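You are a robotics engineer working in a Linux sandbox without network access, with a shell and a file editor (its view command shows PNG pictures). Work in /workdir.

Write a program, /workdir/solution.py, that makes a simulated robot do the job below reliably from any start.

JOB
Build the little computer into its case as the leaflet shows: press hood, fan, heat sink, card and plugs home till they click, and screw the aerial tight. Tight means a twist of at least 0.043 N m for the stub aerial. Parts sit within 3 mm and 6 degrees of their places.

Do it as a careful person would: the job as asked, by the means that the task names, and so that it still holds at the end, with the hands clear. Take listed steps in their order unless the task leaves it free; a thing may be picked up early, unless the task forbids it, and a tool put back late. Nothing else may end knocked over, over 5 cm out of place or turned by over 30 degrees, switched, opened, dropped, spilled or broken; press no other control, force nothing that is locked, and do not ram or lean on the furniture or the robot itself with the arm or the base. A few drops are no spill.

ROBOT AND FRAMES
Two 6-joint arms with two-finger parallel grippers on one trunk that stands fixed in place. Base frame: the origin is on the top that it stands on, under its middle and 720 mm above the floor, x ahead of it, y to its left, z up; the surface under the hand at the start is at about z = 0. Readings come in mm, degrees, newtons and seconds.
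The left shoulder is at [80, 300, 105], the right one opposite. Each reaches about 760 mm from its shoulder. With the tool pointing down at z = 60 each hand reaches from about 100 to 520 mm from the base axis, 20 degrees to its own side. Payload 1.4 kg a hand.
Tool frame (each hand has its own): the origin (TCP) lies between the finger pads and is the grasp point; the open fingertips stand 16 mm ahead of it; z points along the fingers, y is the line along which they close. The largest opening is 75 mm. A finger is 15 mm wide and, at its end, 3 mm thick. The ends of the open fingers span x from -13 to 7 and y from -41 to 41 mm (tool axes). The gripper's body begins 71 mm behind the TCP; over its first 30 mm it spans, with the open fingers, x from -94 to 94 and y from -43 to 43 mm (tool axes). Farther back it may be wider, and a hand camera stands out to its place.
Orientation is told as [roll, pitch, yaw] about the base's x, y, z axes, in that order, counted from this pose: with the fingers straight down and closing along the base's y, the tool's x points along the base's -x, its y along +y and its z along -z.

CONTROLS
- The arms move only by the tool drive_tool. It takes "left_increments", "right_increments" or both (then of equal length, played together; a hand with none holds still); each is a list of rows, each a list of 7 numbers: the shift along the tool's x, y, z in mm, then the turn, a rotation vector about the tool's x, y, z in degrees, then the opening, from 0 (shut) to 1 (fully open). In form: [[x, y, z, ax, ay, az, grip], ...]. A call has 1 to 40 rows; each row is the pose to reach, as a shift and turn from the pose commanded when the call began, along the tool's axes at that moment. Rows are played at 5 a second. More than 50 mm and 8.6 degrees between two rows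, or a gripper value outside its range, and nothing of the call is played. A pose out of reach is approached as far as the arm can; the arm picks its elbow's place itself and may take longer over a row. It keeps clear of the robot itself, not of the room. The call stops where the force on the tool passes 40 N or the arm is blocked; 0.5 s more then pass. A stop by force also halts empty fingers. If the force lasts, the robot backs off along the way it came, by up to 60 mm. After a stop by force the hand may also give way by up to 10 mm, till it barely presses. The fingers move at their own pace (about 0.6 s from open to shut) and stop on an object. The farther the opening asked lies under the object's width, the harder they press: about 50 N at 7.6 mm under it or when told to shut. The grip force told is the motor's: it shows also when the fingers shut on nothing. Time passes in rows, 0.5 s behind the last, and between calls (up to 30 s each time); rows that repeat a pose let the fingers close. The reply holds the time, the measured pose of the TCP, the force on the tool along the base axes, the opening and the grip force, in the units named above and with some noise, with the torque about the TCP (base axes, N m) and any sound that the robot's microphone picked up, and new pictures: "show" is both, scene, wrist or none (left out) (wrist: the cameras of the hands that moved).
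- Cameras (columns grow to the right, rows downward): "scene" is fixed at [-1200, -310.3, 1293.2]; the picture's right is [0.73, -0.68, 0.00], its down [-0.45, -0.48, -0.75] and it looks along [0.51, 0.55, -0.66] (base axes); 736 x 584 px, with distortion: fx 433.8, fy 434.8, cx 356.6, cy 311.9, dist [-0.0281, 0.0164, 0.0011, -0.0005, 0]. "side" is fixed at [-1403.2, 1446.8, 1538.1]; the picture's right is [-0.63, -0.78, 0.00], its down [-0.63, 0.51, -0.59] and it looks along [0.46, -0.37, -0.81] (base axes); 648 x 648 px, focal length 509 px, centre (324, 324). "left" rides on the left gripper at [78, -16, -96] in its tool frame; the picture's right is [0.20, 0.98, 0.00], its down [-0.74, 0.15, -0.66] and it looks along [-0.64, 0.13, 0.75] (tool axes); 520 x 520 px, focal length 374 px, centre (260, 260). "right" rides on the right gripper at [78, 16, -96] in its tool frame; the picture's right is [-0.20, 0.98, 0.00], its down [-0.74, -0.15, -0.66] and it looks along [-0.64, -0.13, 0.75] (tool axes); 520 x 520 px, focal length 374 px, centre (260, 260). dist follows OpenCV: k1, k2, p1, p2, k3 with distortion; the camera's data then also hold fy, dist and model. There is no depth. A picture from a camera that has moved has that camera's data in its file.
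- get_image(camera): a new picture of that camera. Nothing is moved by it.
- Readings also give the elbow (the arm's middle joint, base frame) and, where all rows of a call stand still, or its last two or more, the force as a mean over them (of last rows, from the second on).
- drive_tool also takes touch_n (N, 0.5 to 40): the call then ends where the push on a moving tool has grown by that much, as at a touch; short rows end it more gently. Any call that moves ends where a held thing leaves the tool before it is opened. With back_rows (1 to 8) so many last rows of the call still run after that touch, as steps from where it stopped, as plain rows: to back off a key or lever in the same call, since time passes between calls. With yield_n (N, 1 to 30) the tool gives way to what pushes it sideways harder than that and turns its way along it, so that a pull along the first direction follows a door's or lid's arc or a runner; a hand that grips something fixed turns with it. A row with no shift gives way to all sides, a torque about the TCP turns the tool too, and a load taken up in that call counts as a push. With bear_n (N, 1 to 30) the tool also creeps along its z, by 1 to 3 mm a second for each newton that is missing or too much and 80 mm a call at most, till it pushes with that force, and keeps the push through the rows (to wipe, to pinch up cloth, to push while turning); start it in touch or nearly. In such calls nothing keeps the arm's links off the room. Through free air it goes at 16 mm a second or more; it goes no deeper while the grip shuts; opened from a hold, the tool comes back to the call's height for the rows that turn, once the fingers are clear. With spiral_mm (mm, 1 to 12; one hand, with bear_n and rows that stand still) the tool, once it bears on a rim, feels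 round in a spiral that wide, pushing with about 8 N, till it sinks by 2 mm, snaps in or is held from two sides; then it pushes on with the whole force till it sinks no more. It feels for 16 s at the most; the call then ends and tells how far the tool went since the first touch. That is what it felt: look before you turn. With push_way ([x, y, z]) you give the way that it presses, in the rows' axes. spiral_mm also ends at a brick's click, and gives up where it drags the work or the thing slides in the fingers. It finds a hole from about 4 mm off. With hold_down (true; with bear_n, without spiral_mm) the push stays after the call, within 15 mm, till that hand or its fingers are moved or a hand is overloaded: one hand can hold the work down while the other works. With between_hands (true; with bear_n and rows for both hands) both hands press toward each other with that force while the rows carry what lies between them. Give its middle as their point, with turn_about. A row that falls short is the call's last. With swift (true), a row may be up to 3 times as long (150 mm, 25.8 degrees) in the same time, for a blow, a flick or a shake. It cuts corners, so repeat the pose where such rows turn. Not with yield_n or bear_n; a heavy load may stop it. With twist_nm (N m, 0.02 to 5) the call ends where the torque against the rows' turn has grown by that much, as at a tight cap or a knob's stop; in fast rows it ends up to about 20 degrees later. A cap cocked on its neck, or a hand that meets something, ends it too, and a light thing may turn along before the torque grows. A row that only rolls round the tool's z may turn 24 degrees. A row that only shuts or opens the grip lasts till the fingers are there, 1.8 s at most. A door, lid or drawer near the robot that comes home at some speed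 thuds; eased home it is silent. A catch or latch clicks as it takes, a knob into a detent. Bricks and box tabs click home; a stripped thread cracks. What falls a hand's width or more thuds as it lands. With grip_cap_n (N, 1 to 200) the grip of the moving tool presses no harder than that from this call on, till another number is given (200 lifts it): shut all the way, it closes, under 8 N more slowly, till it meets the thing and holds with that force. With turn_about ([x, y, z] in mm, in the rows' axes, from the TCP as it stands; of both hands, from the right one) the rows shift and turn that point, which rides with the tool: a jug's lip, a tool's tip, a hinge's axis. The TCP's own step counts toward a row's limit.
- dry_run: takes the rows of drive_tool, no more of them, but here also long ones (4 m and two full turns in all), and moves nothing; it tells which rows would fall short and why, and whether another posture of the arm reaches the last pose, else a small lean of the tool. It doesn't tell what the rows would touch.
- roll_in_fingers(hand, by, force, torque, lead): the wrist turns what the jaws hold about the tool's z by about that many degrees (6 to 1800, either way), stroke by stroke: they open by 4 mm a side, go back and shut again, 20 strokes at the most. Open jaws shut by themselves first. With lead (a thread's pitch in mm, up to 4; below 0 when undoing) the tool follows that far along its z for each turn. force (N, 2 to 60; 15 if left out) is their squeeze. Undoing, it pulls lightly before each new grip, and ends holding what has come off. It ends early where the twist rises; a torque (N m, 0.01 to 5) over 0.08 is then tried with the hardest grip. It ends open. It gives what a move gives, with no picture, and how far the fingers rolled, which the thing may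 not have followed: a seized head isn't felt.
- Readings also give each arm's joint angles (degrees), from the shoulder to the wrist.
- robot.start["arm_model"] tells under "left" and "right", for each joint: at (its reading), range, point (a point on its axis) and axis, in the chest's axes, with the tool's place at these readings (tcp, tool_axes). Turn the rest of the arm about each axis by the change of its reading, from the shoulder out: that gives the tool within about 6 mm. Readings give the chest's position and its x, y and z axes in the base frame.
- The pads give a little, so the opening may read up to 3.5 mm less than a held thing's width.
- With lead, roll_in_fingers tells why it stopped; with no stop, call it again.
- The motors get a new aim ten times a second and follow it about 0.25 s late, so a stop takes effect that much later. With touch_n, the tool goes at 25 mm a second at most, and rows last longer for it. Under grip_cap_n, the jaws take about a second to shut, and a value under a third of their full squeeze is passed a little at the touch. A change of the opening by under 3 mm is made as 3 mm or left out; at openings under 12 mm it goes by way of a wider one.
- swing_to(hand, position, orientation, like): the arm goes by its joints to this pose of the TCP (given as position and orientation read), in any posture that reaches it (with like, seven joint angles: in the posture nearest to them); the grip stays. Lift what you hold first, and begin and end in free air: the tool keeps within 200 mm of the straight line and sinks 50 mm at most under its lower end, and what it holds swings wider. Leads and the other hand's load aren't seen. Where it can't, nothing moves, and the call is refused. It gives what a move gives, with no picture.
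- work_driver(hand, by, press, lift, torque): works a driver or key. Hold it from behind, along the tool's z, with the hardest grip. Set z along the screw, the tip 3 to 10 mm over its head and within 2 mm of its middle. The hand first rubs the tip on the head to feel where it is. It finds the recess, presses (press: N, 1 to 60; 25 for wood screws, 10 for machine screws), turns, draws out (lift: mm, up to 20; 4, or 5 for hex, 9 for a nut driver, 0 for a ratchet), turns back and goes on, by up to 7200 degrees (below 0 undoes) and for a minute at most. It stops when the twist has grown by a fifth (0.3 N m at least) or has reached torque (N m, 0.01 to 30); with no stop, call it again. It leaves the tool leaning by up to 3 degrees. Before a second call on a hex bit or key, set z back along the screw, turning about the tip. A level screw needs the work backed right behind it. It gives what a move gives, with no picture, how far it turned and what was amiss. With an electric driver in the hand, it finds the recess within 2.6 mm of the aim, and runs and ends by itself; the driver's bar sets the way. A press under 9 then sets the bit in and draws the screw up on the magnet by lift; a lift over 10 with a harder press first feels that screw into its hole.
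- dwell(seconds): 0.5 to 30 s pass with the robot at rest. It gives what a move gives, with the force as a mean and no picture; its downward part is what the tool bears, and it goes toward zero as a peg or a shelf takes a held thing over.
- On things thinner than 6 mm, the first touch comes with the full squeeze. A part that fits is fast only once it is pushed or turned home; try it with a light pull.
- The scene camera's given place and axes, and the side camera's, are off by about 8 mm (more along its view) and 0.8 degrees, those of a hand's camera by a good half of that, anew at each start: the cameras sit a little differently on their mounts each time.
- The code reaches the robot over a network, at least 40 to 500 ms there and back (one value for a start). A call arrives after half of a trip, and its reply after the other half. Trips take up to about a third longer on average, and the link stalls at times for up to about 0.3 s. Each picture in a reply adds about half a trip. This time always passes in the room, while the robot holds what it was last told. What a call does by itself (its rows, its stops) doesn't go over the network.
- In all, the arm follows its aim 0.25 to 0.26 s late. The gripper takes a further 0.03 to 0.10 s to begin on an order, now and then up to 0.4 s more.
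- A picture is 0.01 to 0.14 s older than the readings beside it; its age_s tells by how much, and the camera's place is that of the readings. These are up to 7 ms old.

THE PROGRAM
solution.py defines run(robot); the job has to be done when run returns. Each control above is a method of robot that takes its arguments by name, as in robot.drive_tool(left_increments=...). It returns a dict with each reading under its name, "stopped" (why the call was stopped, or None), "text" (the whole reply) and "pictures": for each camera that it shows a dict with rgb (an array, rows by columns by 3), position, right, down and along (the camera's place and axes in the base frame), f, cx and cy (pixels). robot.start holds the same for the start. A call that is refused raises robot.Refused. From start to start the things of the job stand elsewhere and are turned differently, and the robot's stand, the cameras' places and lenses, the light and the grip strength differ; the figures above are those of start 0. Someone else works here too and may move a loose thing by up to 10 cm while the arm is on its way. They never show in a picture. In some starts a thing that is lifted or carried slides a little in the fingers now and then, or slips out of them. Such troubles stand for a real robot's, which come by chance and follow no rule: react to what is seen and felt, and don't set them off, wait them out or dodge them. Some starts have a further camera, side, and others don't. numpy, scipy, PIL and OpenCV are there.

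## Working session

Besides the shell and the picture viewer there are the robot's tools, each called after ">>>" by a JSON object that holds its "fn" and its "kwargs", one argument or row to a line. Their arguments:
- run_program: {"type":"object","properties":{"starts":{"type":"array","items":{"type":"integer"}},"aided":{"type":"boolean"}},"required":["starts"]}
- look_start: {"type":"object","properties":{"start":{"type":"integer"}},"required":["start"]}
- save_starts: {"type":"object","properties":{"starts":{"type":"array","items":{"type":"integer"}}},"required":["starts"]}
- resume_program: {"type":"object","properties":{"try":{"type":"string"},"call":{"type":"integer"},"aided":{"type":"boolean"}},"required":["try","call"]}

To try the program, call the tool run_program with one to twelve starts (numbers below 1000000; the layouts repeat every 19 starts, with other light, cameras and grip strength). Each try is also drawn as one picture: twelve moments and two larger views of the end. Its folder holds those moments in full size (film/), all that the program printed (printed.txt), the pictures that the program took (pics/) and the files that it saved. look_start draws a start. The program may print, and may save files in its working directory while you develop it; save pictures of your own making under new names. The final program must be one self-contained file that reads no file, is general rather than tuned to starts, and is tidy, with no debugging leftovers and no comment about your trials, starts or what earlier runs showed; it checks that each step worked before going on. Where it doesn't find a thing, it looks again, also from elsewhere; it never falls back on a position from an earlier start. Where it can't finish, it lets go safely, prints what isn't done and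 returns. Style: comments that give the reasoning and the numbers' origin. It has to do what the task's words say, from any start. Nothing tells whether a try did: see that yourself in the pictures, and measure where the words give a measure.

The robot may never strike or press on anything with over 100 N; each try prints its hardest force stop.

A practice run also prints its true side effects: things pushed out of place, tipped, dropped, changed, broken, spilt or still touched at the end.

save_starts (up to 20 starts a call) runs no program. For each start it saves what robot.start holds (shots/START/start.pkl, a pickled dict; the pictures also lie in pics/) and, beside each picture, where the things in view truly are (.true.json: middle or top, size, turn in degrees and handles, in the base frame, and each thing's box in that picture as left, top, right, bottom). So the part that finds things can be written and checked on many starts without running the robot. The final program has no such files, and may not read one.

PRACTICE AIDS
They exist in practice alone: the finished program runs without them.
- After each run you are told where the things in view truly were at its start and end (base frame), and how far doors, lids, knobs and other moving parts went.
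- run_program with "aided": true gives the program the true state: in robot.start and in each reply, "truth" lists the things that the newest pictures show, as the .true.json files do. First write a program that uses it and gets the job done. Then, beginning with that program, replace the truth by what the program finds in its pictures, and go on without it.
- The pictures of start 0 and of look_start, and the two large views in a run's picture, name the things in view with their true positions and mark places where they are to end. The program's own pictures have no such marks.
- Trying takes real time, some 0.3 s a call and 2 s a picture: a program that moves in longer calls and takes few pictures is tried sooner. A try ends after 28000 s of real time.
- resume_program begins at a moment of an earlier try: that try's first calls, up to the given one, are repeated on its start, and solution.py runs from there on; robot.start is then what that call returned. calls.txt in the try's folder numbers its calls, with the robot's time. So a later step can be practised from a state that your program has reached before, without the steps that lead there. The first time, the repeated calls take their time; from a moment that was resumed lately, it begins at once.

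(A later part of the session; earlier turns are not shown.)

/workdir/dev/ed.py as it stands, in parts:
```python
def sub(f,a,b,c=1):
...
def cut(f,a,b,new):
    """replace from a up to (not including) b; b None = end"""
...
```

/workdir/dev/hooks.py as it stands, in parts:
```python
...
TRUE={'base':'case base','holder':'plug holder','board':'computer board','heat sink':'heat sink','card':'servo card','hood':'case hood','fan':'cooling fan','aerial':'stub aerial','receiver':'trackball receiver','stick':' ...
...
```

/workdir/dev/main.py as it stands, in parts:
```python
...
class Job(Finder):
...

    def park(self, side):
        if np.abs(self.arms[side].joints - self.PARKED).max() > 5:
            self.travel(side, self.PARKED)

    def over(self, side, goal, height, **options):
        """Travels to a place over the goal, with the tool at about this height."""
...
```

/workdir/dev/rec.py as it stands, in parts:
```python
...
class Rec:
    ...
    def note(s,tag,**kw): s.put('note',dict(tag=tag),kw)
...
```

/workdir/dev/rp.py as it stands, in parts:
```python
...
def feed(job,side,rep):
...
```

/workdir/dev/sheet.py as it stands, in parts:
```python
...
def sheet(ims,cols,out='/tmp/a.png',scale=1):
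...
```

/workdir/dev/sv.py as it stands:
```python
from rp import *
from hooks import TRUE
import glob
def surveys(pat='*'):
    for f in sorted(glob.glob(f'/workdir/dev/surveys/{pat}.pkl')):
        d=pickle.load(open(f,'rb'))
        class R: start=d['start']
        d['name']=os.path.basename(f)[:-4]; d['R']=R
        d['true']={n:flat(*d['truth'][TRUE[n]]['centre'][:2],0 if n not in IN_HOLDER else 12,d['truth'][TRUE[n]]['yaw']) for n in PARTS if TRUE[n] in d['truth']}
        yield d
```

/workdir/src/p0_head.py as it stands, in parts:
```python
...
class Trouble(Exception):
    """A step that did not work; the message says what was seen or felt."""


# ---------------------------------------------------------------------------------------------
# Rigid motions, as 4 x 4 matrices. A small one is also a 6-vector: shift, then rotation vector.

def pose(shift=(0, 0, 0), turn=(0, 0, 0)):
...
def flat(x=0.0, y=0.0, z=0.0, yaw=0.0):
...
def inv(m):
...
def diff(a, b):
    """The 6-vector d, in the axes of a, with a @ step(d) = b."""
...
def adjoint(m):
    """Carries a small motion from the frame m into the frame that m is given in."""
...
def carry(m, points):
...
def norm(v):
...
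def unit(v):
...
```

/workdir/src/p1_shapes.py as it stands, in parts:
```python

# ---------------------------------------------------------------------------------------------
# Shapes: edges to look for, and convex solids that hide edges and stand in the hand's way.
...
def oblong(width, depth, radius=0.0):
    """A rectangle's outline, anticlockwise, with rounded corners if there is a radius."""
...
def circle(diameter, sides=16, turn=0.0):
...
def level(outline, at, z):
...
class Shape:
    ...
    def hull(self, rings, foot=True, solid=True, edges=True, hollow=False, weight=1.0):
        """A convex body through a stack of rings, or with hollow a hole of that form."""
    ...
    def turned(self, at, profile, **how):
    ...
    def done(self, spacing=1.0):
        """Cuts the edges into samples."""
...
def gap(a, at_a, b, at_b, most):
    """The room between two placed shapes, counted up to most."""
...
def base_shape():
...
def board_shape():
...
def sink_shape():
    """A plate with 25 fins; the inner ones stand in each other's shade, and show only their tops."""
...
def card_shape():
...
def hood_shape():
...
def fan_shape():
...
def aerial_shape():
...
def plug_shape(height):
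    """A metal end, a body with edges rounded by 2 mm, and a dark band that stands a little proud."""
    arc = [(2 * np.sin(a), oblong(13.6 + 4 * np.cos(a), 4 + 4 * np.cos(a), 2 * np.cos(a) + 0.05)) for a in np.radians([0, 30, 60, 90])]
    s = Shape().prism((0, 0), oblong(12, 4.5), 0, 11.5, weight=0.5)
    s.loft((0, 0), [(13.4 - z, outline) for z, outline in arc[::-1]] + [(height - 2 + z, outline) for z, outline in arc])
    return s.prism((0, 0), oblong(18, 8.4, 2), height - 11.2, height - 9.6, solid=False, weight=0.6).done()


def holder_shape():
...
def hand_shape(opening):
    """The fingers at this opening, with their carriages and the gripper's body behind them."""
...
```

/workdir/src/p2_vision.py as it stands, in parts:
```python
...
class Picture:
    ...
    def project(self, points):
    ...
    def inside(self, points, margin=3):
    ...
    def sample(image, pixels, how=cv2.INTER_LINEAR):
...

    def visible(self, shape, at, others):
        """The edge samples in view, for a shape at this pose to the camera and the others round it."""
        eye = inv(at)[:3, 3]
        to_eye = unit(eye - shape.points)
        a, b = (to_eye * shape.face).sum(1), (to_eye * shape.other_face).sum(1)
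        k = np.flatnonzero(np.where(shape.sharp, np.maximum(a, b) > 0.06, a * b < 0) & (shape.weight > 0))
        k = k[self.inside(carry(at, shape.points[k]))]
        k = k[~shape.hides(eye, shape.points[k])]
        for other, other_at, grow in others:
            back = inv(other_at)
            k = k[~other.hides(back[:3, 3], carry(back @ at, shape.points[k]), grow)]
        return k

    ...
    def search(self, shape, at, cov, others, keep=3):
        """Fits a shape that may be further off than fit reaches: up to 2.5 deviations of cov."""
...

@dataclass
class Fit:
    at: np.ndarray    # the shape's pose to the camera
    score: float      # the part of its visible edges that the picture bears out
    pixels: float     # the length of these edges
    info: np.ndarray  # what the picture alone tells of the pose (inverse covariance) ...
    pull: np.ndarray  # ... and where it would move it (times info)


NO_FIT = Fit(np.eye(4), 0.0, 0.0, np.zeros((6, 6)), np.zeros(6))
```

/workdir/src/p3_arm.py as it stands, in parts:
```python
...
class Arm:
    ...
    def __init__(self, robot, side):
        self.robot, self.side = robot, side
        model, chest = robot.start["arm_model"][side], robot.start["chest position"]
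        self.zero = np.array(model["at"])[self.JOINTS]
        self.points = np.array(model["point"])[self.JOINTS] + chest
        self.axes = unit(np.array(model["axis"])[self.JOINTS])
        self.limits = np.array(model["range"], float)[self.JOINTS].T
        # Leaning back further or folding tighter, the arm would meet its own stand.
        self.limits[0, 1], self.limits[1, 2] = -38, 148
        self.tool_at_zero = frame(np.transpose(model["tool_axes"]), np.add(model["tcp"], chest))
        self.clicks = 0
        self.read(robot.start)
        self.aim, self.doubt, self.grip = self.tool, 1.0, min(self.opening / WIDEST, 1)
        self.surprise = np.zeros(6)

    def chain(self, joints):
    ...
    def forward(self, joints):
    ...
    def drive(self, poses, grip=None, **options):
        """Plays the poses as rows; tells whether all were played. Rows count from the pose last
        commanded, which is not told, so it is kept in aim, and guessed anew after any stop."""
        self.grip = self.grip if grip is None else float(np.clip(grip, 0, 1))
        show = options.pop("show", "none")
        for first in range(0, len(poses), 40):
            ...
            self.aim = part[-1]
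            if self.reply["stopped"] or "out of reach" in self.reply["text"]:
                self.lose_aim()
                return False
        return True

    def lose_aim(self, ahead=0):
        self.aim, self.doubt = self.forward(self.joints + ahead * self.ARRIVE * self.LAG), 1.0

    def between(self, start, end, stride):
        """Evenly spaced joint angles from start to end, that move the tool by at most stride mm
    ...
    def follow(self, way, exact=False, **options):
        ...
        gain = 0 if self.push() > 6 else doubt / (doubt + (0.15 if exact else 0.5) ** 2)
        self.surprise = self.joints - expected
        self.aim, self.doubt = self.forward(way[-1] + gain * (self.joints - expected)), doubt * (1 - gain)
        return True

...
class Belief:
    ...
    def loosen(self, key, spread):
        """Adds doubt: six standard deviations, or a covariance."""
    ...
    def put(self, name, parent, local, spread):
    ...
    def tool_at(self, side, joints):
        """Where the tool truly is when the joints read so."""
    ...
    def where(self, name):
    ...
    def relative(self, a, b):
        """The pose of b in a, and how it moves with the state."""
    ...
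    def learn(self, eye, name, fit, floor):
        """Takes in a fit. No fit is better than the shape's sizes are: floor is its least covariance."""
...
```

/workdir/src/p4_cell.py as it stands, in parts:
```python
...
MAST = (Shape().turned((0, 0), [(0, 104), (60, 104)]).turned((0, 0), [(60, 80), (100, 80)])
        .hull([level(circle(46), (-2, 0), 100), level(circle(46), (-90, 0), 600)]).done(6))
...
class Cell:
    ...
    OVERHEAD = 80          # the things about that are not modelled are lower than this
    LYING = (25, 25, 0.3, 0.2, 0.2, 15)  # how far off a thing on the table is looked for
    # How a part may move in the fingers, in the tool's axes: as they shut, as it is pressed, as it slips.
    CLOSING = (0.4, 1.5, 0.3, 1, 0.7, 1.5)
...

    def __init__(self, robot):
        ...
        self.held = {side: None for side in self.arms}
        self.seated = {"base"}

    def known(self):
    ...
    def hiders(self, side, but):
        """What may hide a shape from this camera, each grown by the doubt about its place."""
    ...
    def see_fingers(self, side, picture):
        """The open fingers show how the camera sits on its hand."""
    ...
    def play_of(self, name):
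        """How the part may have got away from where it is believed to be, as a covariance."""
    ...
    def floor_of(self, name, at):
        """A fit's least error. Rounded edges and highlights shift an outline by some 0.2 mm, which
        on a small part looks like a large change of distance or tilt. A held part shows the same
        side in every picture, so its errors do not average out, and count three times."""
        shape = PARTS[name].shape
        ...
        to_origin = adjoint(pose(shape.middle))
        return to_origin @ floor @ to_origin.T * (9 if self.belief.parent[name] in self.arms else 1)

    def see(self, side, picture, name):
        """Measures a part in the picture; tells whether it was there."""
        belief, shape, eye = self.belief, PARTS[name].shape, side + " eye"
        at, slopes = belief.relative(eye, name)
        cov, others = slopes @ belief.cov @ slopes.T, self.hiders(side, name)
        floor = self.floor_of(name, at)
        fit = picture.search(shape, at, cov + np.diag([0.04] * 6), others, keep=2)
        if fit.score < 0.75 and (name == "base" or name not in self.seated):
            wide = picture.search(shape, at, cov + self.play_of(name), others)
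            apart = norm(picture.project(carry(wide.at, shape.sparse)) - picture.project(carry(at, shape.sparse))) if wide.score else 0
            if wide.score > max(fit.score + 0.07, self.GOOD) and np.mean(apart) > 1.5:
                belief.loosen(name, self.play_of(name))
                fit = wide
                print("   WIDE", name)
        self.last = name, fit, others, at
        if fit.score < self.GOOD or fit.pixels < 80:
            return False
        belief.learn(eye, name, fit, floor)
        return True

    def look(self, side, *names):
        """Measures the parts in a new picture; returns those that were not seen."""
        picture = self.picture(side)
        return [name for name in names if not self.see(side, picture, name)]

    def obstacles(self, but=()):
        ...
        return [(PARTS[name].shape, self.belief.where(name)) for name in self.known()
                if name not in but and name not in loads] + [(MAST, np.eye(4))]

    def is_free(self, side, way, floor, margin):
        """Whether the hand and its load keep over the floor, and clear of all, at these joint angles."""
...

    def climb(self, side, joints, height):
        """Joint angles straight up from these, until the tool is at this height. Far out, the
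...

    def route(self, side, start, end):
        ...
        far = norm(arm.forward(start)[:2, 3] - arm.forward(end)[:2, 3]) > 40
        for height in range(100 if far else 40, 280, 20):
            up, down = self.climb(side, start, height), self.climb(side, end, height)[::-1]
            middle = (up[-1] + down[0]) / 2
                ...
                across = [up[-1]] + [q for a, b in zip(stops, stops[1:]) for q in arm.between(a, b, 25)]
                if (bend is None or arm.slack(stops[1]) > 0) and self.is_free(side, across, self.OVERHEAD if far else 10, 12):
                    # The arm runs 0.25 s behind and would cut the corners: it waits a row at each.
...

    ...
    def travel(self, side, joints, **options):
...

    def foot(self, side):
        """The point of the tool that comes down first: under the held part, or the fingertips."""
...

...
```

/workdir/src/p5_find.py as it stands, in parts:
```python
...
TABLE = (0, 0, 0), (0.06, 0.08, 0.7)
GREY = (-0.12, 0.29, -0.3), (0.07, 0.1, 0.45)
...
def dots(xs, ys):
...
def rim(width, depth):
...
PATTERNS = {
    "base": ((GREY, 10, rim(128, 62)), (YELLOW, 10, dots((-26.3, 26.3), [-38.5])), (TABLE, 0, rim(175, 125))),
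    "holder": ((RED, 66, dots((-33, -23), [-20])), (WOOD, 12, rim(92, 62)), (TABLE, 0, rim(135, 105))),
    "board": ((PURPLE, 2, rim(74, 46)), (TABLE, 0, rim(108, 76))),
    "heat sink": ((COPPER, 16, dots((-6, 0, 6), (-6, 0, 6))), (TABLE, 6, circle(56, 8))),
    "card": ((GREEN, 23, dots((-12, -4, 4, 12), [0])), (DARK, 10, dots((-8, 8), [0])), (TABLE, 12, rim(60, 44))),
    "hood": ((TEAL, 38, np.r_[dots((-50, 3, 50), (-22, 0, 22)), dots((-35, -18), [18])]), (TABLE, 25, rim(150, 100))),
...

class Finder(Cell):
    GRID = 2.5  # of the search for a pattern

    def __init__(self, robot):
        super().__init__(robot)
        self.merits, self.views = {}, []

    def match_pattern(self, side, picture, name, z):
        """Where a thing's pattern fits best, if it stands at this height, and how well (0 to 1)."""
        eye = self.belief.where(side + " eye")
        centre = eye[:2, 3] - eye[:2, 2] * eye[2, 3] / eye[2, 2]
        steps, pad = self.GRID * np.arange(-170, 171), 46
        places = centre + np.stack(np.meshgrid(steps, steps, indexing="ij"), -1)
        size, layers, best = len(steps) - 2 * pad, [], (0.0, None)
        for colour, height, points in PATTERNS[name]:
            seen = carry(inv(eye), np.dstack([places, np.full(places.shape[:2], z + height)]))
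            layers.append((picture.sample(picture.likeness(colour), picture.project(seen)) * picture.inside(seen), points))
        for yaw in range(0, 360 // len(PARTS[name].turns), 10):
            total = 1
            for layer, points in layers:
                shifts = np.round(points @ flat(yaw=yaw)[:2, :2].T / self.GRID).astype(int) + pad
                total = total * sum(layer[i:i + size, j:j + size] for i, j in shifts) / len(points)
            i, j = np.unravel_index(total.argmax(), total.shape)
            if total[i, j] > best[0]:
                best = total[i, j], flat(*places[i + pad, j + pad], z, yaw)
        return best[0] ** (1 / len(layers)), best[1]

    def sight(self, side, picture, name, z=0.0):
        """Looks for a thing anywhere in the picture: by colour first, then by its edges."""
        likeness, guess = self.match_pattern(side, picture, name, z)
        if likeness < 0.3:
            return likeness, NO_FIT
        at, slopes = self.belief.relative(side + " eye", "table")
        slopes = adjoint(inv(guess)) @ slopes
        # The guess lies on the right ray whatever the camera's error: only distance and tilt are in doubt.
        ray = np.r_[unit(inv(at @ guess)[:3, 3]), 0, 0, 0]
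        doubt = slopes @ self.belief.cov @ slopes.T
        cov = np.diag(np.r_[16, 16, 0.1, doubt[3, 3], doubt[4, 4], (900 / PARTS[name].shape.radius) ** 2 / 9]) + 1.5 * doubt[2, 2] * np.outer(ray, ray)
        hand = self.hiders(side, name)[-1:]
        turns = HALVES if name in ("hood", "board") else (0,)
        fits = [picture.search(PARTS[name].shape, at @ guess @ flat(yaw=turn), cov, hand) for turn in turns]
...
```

```bash
cd /workdir/dev; cat > _e.py <<'E'
from ed import *
sub('src/p1_shapes.py','oblong(13.6 + 4 * np.cos(a), 4 + 4 * np.cos(a)','oblong(14 + 4 * np.cos(a), 4.35 + 4 * np.cos(a)')
sub('src/p1_shapes.py','0, 11.5, weight=0.5)','0, 10.6, weight=0.5)')
sub('src/p1_shapes.py','(13.4 - z, outline)','(12.5 - z, outline)')
sub('src/p1_shapes.py','oblong(18, 8.4, 2)','oblong(18.4, 8.75, 2)')
sub('src/p0_head.py','''seen or felt."""
''','''seen or felt."""


class Missing(Trouble):
    """A thing is not where it was, and has to be looked for."""
''')
sub('src/p3_arm.py','        self.surprise = np.zeros(6)\n','        self.surprise = np.zeros(6)  #D\n')
sub('src/p3_arm.py','        self.surprise = self.joints - expected\n','        self.surprise = self.joints - expected  #D\n')
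sub('src/p3_arm.py','''    def lose_aim(self, ahead=0):
        self.aim, self.doubt = self.forward(self.joints + ahead * self.ARRIVE * self.LAG), 1.0

''','')
sub('src/p3_arm.py','                self.lose_aim()\n','                self.aim, self.doubt = self.tool, 1.0\n')
cut('src/p4_cell.py','@dataclass\nclass Part','# ------','''@dataclass
class Part:
    name: str
    shape: Shape
    host: str = None      # what it goes onto ...
    seat: tuple = None    # ... and where, in the host's frame
    turns: tuple = (0,)   # the yaws in which it fits there
    clear: float = 0.0    # how far over its seat it is well clear of everything
    lead: float = 0.0     # how far over its seat it stays when it misses its pins, socket or stud
    caught: float = 0.0   # how far it must have sunk to be pressed; sink and card hardly sink unpressed
    play: float = 0.7     # how well it is lined up: about half of what its chamfers catch
    holds: tuple = ()     # x, y, height of the fingertips, yaw of the closing line from y, width
    clicks: bool = True


HALVES, QUARTERS, ROUND = (0, 180), (0, 90, 180, 270), tuple(range(0, 360, 30))
PARTS = {part.name: part for part in (
    Part("base", base_shape()),
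    Part("holder", holder_shape()),
    # The board lies too flat to take by its edges: its two USB sockets make a handle.
    Part("board", board_shape(), "base", (0, 0, 15.9), (0,), 22, 6.5, 3.7, 0.8,
         ((22, -8.5, 5, 0, 25.7), (22, -8.5, 5.5, 90, 16)), clicks=False),
    Part("heat sink", sink_shape(), "board", (-18, -8, 1.9), QUARTERS, 19, 4, 4, 0.55, ((0, 0, 5, 0, 22), (0, 0, 5, 90, 22))),
    Part("card", card_shape(), "board", (-14, 19, 1.9), HALVES, 21, 5.5, 5.5, 0.6, ((0, 0, 12, 0, 4.7), (0, 0, 10, 90, 33))),
    Part("hood", hood_shape(), "base", (0, 0, 10), (0,), 24, 8, 5.5, 0.9, ((0, 0, 24, 0, 58.7),)),
    Part("fan", fan_shape(), "hood", (-18, -8, 37.8), QUARTERS, 21, 5.3, 3.7, 0.55, ((0, 0, 4, 0, 34), (0, 0, 4, 90, 34))),
    Part("aerial", aerial_shape(), "board", (26, 18, 8.7), ROUND, 28, 7, 4.2, 0.6,
         tuple((0, 0, 41, yaw, 10.8) for yaw in ROUND[:6]), clicks=False),
    Part("receiver", plug_shape(49.3), "board", (22.05, 0, 2.9), HALVES, 28, 11, 8, 0.6, ((0, 0, 35, 90, 18), (0, 0, 35, 0, 8.5))),
    Part("stick", plug_shape(57.3), "board", (22.05, -17, 2.9), HALVES, 28, 11, 8, 0.6, ((0, 0, 43, 90, 18), (0, 0, 43, 0, 8.5))),
)}
IN_HOLDER = {"aerial": (30.2, 20, 11.8), "receiver": (28, -20, 12), "stick": (-28, -20, 12)}
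OTHER = {"left": "right", "right": "left"}
TIPS = np.array([-1.5, 0, 16])  # the middle of the fingers' ends, in the tool's frame
# The robot itself: a mast that leans back from a round foot, and the two arms' stands.
TRUNK = (Shape().turned((0, 0), [(0, 104), (60, 104)]).turned((0, 0), [(60, 80), (100, 80)])
         .hull([level(circle(46), (-2, 0), 100), level(circle(46), (-90, 0), 600)])
         .turned((60, 300), [(0, 120), (150, 120)]).turned((60, -300), [(0, 120), (150, 120)]).done(6))


''')
sub('src/p4_cell.py','(MAST, np.eye(4))','(TRUNK, np.eye(4))')
sub('src/p4_cell.py','''    LYING = (25, 25, 0.3, 0.2, 0.2, 15)  # how far off a thing on the table is looked for
''','''    # Maps of the table have cells of 5 mm, with these middles.
    MAP = np.stack(np.meshgrid(np.arange(-200, 801, 5.0), np.arange(-900, 901, 5.0), indexing="ij"), -1)
''')
sub('src/p4_cell.py','''        self.seated = {"base"}
''','''        self.seated = []
        self.stirred = set()  # held parts that may have moved in the fingers since they were measured
        self.clutter = np.zeros(self.MAP.shape[:2])  # how high unknown things may stand
''')
cut('src/p4_cell.py','    def see(self','    def look(self','''    def see(self, side, picture, name):
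        """Measures a part in the picture; tells whether it was there."""
        belief, shape, eye = self.belief, PARTS[name].shape, side + " eye"
        at, slopes = belief.relative(eye, name)
        cov, others = slopes @ belief.cov @ slopes.T, self.hiders(side, name)
        fit = picture.search(shape, at, cov + np.diag([0.04] * 6), others, keep=2)
        if fit.score < 0.75 and name not in self.seated:
            wide = picture.search(shape, at, cov + self.play_of(name), others)
            if wide.score > max(fit.score + 0.07, self.GOOD) and wide.pixels > 0.6 * fit.pixels:
                before, after = (picture.project(carry(m, shape.sparse)) for m in (at, wide.at))
                if norm(after - before).mean() > 1.5:
                    belief.loosen(name, self.play_of(name))
                    self.stirred.add(name)
                    fit = wide
                    print("   WIDE", name)  #D
        self.last = name, fit, others, at  #D
        if fit.score < self.GOOD or fit.pixels < 80:
            return False
        # A held part shows the same side in every picture: a second look would only repeat the errors.
        if belief.parent[name] not in self.arms or name in self.stirred:
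            belief.learn(eye, name, fit, self.floor_of(name, at))
        self.stirred.discard(name)
        return True

''')
sub('src/p4_cell.py','''distance or tilt. A held part shows the same
        side in every picture, so its errors do not average out, and count three times."""''','''distance or tilt."""''')
sub('src/p4_cell.py',' @ to_origin.T * (9 if self.belief.parent[name] in self.arms else 1)',' @ to_origin.T * (3 if self.belief.parent[name] in self.arms else 1)')
cut('src/p4_cell.py','    def is_free','    def climb','''    def cells(self, points):
        index = np.round((points[..., :2] - self.MAP[0, 0]) / 5).astype(int)
        return tuple(np.moveaxis(np.clip(index, 0, np.subtract(self.MAP.shape[:2], 1)), -1, 0))

    def intrusion(self, points):
        """How deep the points may reach into unknown things."""
        return (self.clutter[self.cells(points)] - points[:, 2]).max()

    def is_free(self, side, way, floor, wary):
        """Whether the hand and its load keep over the floor, and 12 mm clear of all, at these joint angles."""
        moving = [(hand_shape(round(self.arms[side].opening)), np.eye(4))]
        if self.held[side]:
            moving.append((PARTS[self.held[side]].shape, self.belief.local[self.held[side]]))
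        things = self.obstacles() + [(hand_shape(75), self.belief.where(OTHER[side]))]
        for joints in way:
            tool = self.belief.tool_at(side, joints)
            for shape, local in moving:
                at = tool @ local
                points = carry(at, shape.sparse)
                if points[:, 2].min() < floor or wary and self.intrusion(points) > -10:
                    return False
                if any(gap(shape, at, other, other_at, 12) < (12 if wary else 3) for other, other_at in things):
                    return False
        return True

''')
sub('src/p4_cell.py','        for height in range(100 if far else 40, 280, 20):\n','        for wary, height in itertools.product((True, False), range(100 if far else 40, 280, 20)):\n')
sub('src/p4_cell.py','self.OVERHEAD if far else 10, 12)','self.OVERHEAD if far else 10, wary)')
sub('src/p4_cell.py','''    def foot(self''','''    def park(self, side):
        if np.abs(self.arms[side].joints - self.PARKED).max() > 5:
            self.travel(side, self.PARKED)

    def foot(self''')
sub('src/p4_cell.py','    # Maps of the table','    PARKED = np.array([-15, -10, 104, 80, 90, 0])  # high up and drawn in\n    # Maps of the table')

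sub('src/p5_find.py','(GREY, 10, rim(128, 62))','(GREY, 10, rim(134, 84))')
sub('src/p5_find.py','(TABLE, 12, rim(60, 44))),','\n             (TABLE, 12, dots((-28, 28), [0])), (TABLE, 12, dots((-10, 10), (-20, 20)))),')
sub('src/p5_find.py','[0])), \n','[0])),\n')
cut('src/p5_find.py','class Finder',None,'''class Finder(Cell):
    GRID = 2.5    # of the search for a pattern
    FOUND = 0.3   # the least merit of a sighting; other things and the leaflet's drawings stay under it
    # Postures that look straight down from 380 mm. The hand hides a third of each picture, so
    # they overlap well, and a second round, if it is needed, has the camera on the other side.
    SWEEPS = [[np.array([turn, -20, 105, 75, 90 - 35 * way, 90 * way]) for turn in range(45, -106, -30)] for way in (1, -1)]

    def __init__(self, robot):
        super().__init__(robot)
        self.merits = dict.fromkeys(PATTERNS, 0.0)  # of each thing's best sighting; 0 while it is to be found

    def hosts(self, name):
        """What the part stands on, from the table up."""
        parent = self.belief.parent[name]
        return self.hosts(parent) + [parent] if parent in PARTS else []

    def lose(self, name):
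        root = (self.hosts(name) + [name])[0]
        self.merits[root] = 0.0
        return Missing(f"the {root} is not where it was")

    def match_pattern(self, side, picture, name):
        """How well a thing's pattern fits somewhere on the table (0 to 1), and where."""
        eye = self.belief.where(side + " eye")
        centre = eye[:2, 3] - eye[:2, 2] * eye[2, 3] / eye[2, 2]
        steps, pad = self.GRID * np.arange(-170, 171), 46
        places = centre + np.stack(np.meshgrid(steps, steps, indexing="ij"), -1)
        size, layers, best = len(steps) - 2 * pad, [], (0.0, None)
        for colour, height, points in PATTERNS[name]:
            seen = carry(inv(eye), np.dstack([places, np.full(places.shape[:2], height)]))
            layers.append((picture.sample(picture.likeness(colour), picture.project(seen)) * picture.inside(seen), points))
        for yaw in range(0, 360 // len(PARTS[name].turns), 10):
            total = 1
            for layer, points in layers:
                shifts = np.round(points @ flat(yaw=yaw)[:2, :2].T / self.GRID).astype(int) + pad
                total = total * sum(layer[i:i + size, j:j + size] for i, j in shifts) / len(points)
            i, j = np.unravel_index(total.argmax(), total.shape)
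            if total[i, j] > best[0]:
                best = total[i, j], flat(*places[i + pad, j + pad], 0, yaw)
        return best[0] ** (1 / len(layers)), best[1]

    def sight(self, side, picture, name):
        """Looks for a thing anywhere in the picture, by colour first and then by its edges."""
        belief, shape, eye = self.belief, PARTS[name].shape, side + " eye"
        likeness, guess = self.match_pattern(side, picture, name)
        if likeness < 0.45:
            return
        # The guess lies on the right ray whatever the camera's error: only distance and tilt are in doubt.
        table, slopes = belief.relative(eye, "table")
        slopes, at = adjoint(inv(guess)) @ slopes, table @ guess
        doubt, ray = np.diag(slopes @ belief.cov @ slopes.T), np.r_[unit(inv(at)[:3, 3]), 0, 0, 0]
        cov = np.diag([16, 16, 0.1, doubt[3], doubt[4], (300 / shape.radius) ** 2]) + 1.5 * doubt[2] * np.outer(ray, ray)
        others = self.hiders(side, name)[-1:] + [(PARTS[rider].shape, at @ belief.relative(name, rider)[0], 3)
                                                for rider in self.known() if name in self.hosts(rider)]
        turns = HALVES if name in ("hood", "board") else (0,)  # their patterns hardly tell their ends apart
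        fit = max((picture.search(shape, at @ flat(yaw=turn), cov, others) for turn in turns), key=lambda fit: fit.score)
        merit, same = likeness * fit.score, False
        print(f"   sight {name} {likeness:.2f} {fit.score:.2f}", (belief.where(eye) @ fit.at)[:3, 3].round())  #D
        if merit < self.FOUND:
            return
        if self.merits[name]:
            seen = min((fit.at @ flat(yaw=turn) for turn in PARTS[name].turns), key=lambda m: abs(diff(table @ belief.where(name), m)[5]))
            apart = diff(table @ belief.where(name), seen)
            same = norm(apart[:2]) < 12 + 3.5 * np.sqrt(doubt[0] + doubt[1]) and abs(apart[5]) < 20
        if same:
            fit = picture.fit(shape, seen, seen, cov, others, (1, 0.8))
        elif merit > self.merits[name]:
            self.stand_on_table(name, inv(table) @ fit.at, 60)
        else:
            return
        belief.learn(eye, name, fit, 2 * self.floor_of(name, fit.at))
        self.merits[name] = max(self.merits[name], merit)

    def stand_on_table(self, name, at, doubt):
        yaw = np.degrees(np.arctan2(at[1, 0], at[0, 0]))
        self.belief.put(name, "table", flat(*at[:2, 3], 0, yaw), (doubt, doubt, 0.3, 0.15, 0.15, doubt / 2))
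        for plug, place in IN_HOLDER.items():
            if name == "holder" and plug not in self.belief.parent:
                self.belief.put(plug, "holder", flat(*place), (0.5, 0.5, 0.3, 0.7, 0.7, 1.5))

    def wanted(self):
        """The things that stand on the table by themselves, or are thought to."""
        return [name for name in PATTERNS if self.belief.parent.get(name, "table") == "table"]

    def survey(self):
        """Sweeps both hand cameras over the table, to find the things and the room between them."""
        views = []
        self.merits = {name: min(merit, self.FOUND) for name, merit in self.merits.items()}
        for sweep in self.SWEEPS:
            for side in self.arms:
                self.park(OTHER[side])
                for joints in sweep:
                    self.travel(side, joints, grip=0, show="wrist")
                    picture = self.picture(side)
                    self.robot.note("survey", side=side)  #D
                    views.append((side, self.arms[side].joints, picture.bare()))
                    for name in self.wanted():
                        self.sight(side, picture, name)
            if all(self.merits[name] for name in self.wanted()):
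                break
        self.map_clutter(views, picture)

    def map_clutter(self, views, lens):
        """Wherever no view shows bare table and no known thing stands, something else does. It is
        taken to rise from its rim as steeply as the leaflets on their stands."""
        floor = np.dstack([self.MAP, np.zeros(self.MAP.shape[:2])])
        bare = np.zeros(self.MAP.shape[:2], np.uint8)
        for side, joints, mask in views:
            seen = carry(inv(self.belief.tool_at(side, joints) @ self.belief.local[side + " eye"]), floor)
            bare |= lens.sample(mask, lens.project(seen), cv2.INTER_NEAREST) & lens.inside(seen)
        for name in self.known():
            outline = cv2.convexHull(np.int32(np.transpose(self.cells(carry(self.belief.where(name), PARTS[name].shape.sparse))[::-1])))
            cv2.fillConvexPoly(bare, outline, 1)
            cv2.polylines(bare, [outline], True, 1, 5)
        covered = cv2.morphologyEx(1 - bare, cv2.MORPH_OPEN, np.ones((2, 2)))
        covered = binary_fill_holes(cv2.morphologyEx(covered, cv2.MORPH_CLOSE, np.ones((3, 3)))[20:]) if False else covered
        depth = 5 * cv2.distanceTransform(covered, cv2.DIST_L2, 3)
        self.clutter = np.where(covered, np.minimum(20 + 1.3 * depth, 200), 0)
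''')
sub('src/p5_find.py','''        covered = binary_fill_holes(cv2.morphologyEx(covered, cv2.MORPH_CLOSE, np.ones((3, 3)))[20:]) if False else covered
''','')
sub('src/p2_vision.py','    def visible(self','''    def bare(self):
        """Where the picture shows nothing but table: its colour, and no edge nearby."""
        plain = np.hypot(norm(self.gx), norm(self.gy)) < self.FAINT * self.light
        tan = norm(cv2.blur(self.tint, (3, 3))[..., :2] / TABLE[1][:2]) < 1.2
        return cv2.morphologyEx(np.uint8(plain & tan), cv2.MORPH_OPEN, np.ones((9, 9)))

    def visible(self''')
E
python _e.py; python build.py; cat > _t.py <<'E'
from sv import *
import time,io,contextlib
ims=[]
for d in surveys('01[15]*'):
    job=Job(d['R']); views=[]
    for side in job.arms: job.see_fingers(side,job.picture(side))
    with contextlib.redirect_stdout(io.StringIO()):
      for v,(side,rep) in enumerate(d['views']):
        pic=feed(job,side,rep); views.append((side,job.arms[side].joints,pic.bare()))
        for n in job.wanted(): job.sight(side,pic,n)
    job.map_clutter(views,pic)
    print(d['name'],*[f'{n[:4]} {job.merits[n]:.2f} '+(str(np.r_[(job.belief.where(n)-d["true"][n])[:2,3],(diff(d["true"][n],job.belief.where(n))[5]+180/len(PARTS[n].turns))%(360/len(PARTS[n].turns))-180/len(PARTS[n].turns)].round().astype(int)) if job.merits[n] and n in d['true'] else '-') for n in PATTERNS])
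    im=cv2.applyColorMap(np.uint8(job.clutter*1.25),cv2.COLORMAP_VIRIDIS); im[job.clutter==0]=(200,200,200)
    for n in job.known(): im[job.cells(carry(job.belief.where(n),PARTS[n].shape.sparse))]=(0,0,255)
    for t in d['truth'].values():
        if t['name'] not in TRUE.values():
            c=carry(flat(*t['centre'][:2],0,t['yaw']),level(oblong(*t['size'][:2]),(0,0),0)); cv2.polylines(im,[np.int32(np.transpose(job.cells(c)[::-1]))],True,(255,255,255))
    ims.append(im[::-1,::-1][20:-25,30:-30].copy())
sheet(ims[4:],3,scale=1.8)
E
python _t.py
```

```text
011_start0 base 0.54 [-10   4   1] hold 0.60 [-5  4  1] boar 0.63 [-13  -1   2] heat 0.61 [-12   7   1] card 0.58 [-11   2   1] hood 0.58 [-13   5   1] fan 0.83 [-9  1  1]
011_start15 base 0.72 [-2 -4 -1] hold 0.00 - boar 0.68 [ 2  0 -1] heat 0.55 [-4 -5 -1] card 0.00 - hood 0.65 [ 4 -6 -1] fan 0.82 [ 0 -3 -1]
011_start2 base 0.83 [-9 -3 -1] hold 0.72 [-11  -3  -1] boar 0.71 [-7 -2  0] heat 0.51 [-9 -1 -1] card 0.56 [-11  -4   0] hood 0.72 [-5 -4 -1] fan 0.72 [-12  -2   0]
011_start4 base 0.52 [ 6 -1 -2] hold 0.55 [ 4 -5 -2] boar 0.67 [10 -1 -2] heat 0.42 [10 -5 -1] card 0.49 [ 8 -4 -1] hood 0.75 [ 12 -10  -1] fan 0.77 [ 6 -6 -1]
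015_start19 base 0.48 [-9 -3  1] hold 0.49 [-7 -2  0] boar 0.52 [-10  -4   1] heat 0.44 [-8  1  1] card 0.36 [-9 -3  1] hood 0.54 [-9  0  0] fan 0.70 [-9 -4  0]
015_start21 base 0.74 [-7 -2 -1] hold 0.71 [-8 -2  0] boar 0.70 [-6 -1  0] heat 0.58 [-7  0  2] card 0.57 [-8 -4 -1] hood 0.65 [-4 -2  0] fan 0.78 [-9 -2  0]
015_start23 base 0.64 [ 5 -3 -1] hold 0.61 [ 3 -7 -2] boar 0.61 [11 -2 -2] heat 0.38 [10 -6 -2] card 0.30 [ 5 -9  0] hood 0.70 [11 -7 -1] fan 0.71 [ 5 -7 -1]
015_start24 base 0.72 [-2 -2 -1] hold 0.00 - boar 0.52 [ 1 -3 -1] heat 0.51 [ 0 -1 -1] card 0.00 - hood 0.44 [ 4 -4  0] fan 0.75 [-1 -2 -1]
015_start28 base 0.55 [-10  -1   0] hold 0.71 [-11   0  -1] boar 0.57 [-8 -1  0] heat 0.49 [-10   0   0] card 0.49 [-13  -1   0] hood 0.54 [-8  0  0] fan 0.71 [-11   0  -1]
015_start30 base 0.69 [-6  3  1] hold 0.63 [-6  0  1] boar 0.69 [-11   1   1] heat 0.59 [-4  2  0] card 0.54 [-8  0  1] hood 0.72 [-10   5   1] fan 0.73 [-4  2  0]
```

View /tmp/a.png

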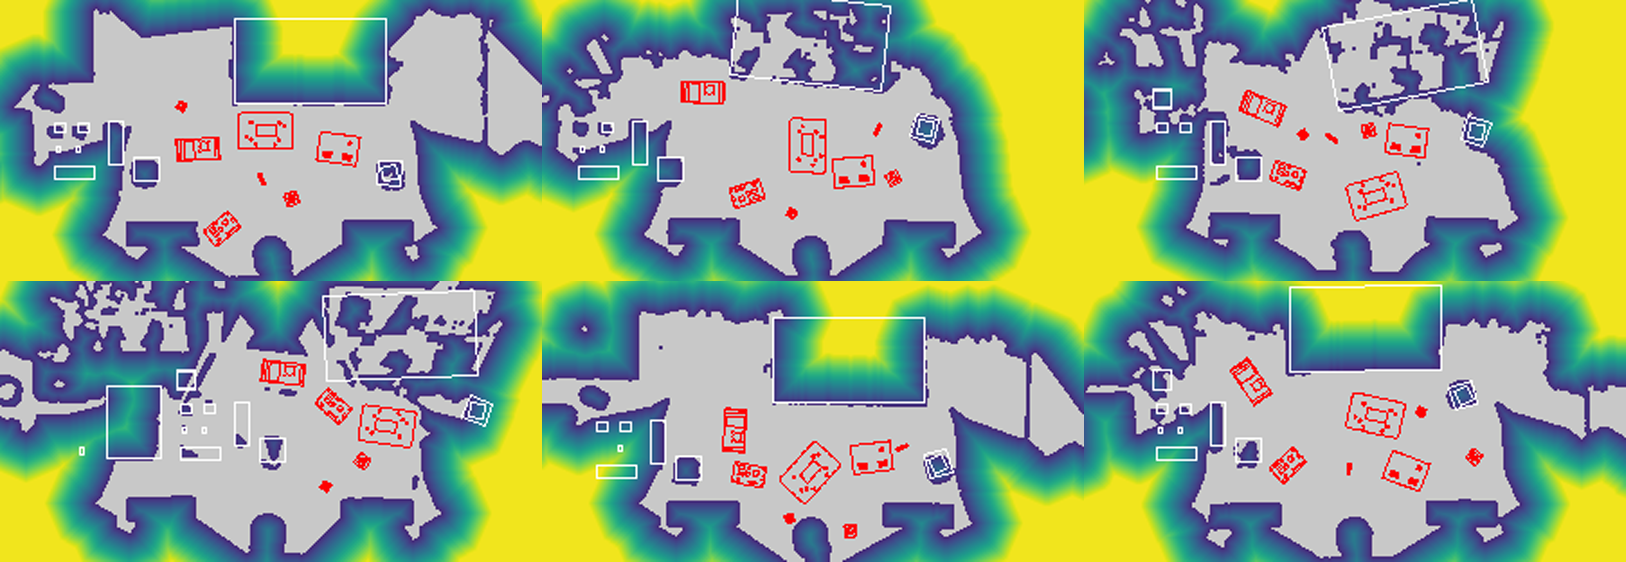

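```bash
cd /workdir; ls; wc -l src/*.py dev/*.py
```

```text
dev
pics
runs
shots
solution.py
src
start0
    96 src/p0_head.py
   229 src/p1_shapes.py
   184 src/p2_vision.py
   281 src/p3_arm.py
   258 src/p4_cell.py
   156 src/p5_find.py
   264 src/p6_job.py
   264 dev/_e.py
    19 dev/_t.py
    15 dev/_t2.py
    96 dev/arm0.py
    53 dev/ba.py
     3 dev/build.py
    18 dev/crops.py
     5 dev/ed.py
    28 dev/feas.py
    59 dev/fing.py
    18 dev/fits.py
    92 dev/hooks.py
    20 dev/kerr.py
    36 dev/kerr2.py
    42 dev/kin.py
    17 dev/lag.py
    28 dev/m1.py
  1468 dev/main.py
    85 dev/pm.py
    20 dev/rec.py
     9 dev/rp.py
   229 dev/shape.py
    12 dev/sheet.py
    23 dev/stiff.py
    10 dev/sv.py
    23 dev/viz.py
  4160 total
Run 016: built-in spiral (3 mm, 8 N) does not move the part at all (friction). Misses land flat: fan 5.0, card 5.1, aerial ~6.2, plugs ~10. Radial drift in straight descents = J3/J4 out of step + slip after contact -> final descent by shoulder (J2) alone.
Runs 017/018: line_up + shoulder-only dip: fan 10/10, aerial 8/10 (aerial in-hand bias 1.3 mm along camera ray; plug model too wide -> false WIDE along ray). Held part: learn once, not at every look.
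```

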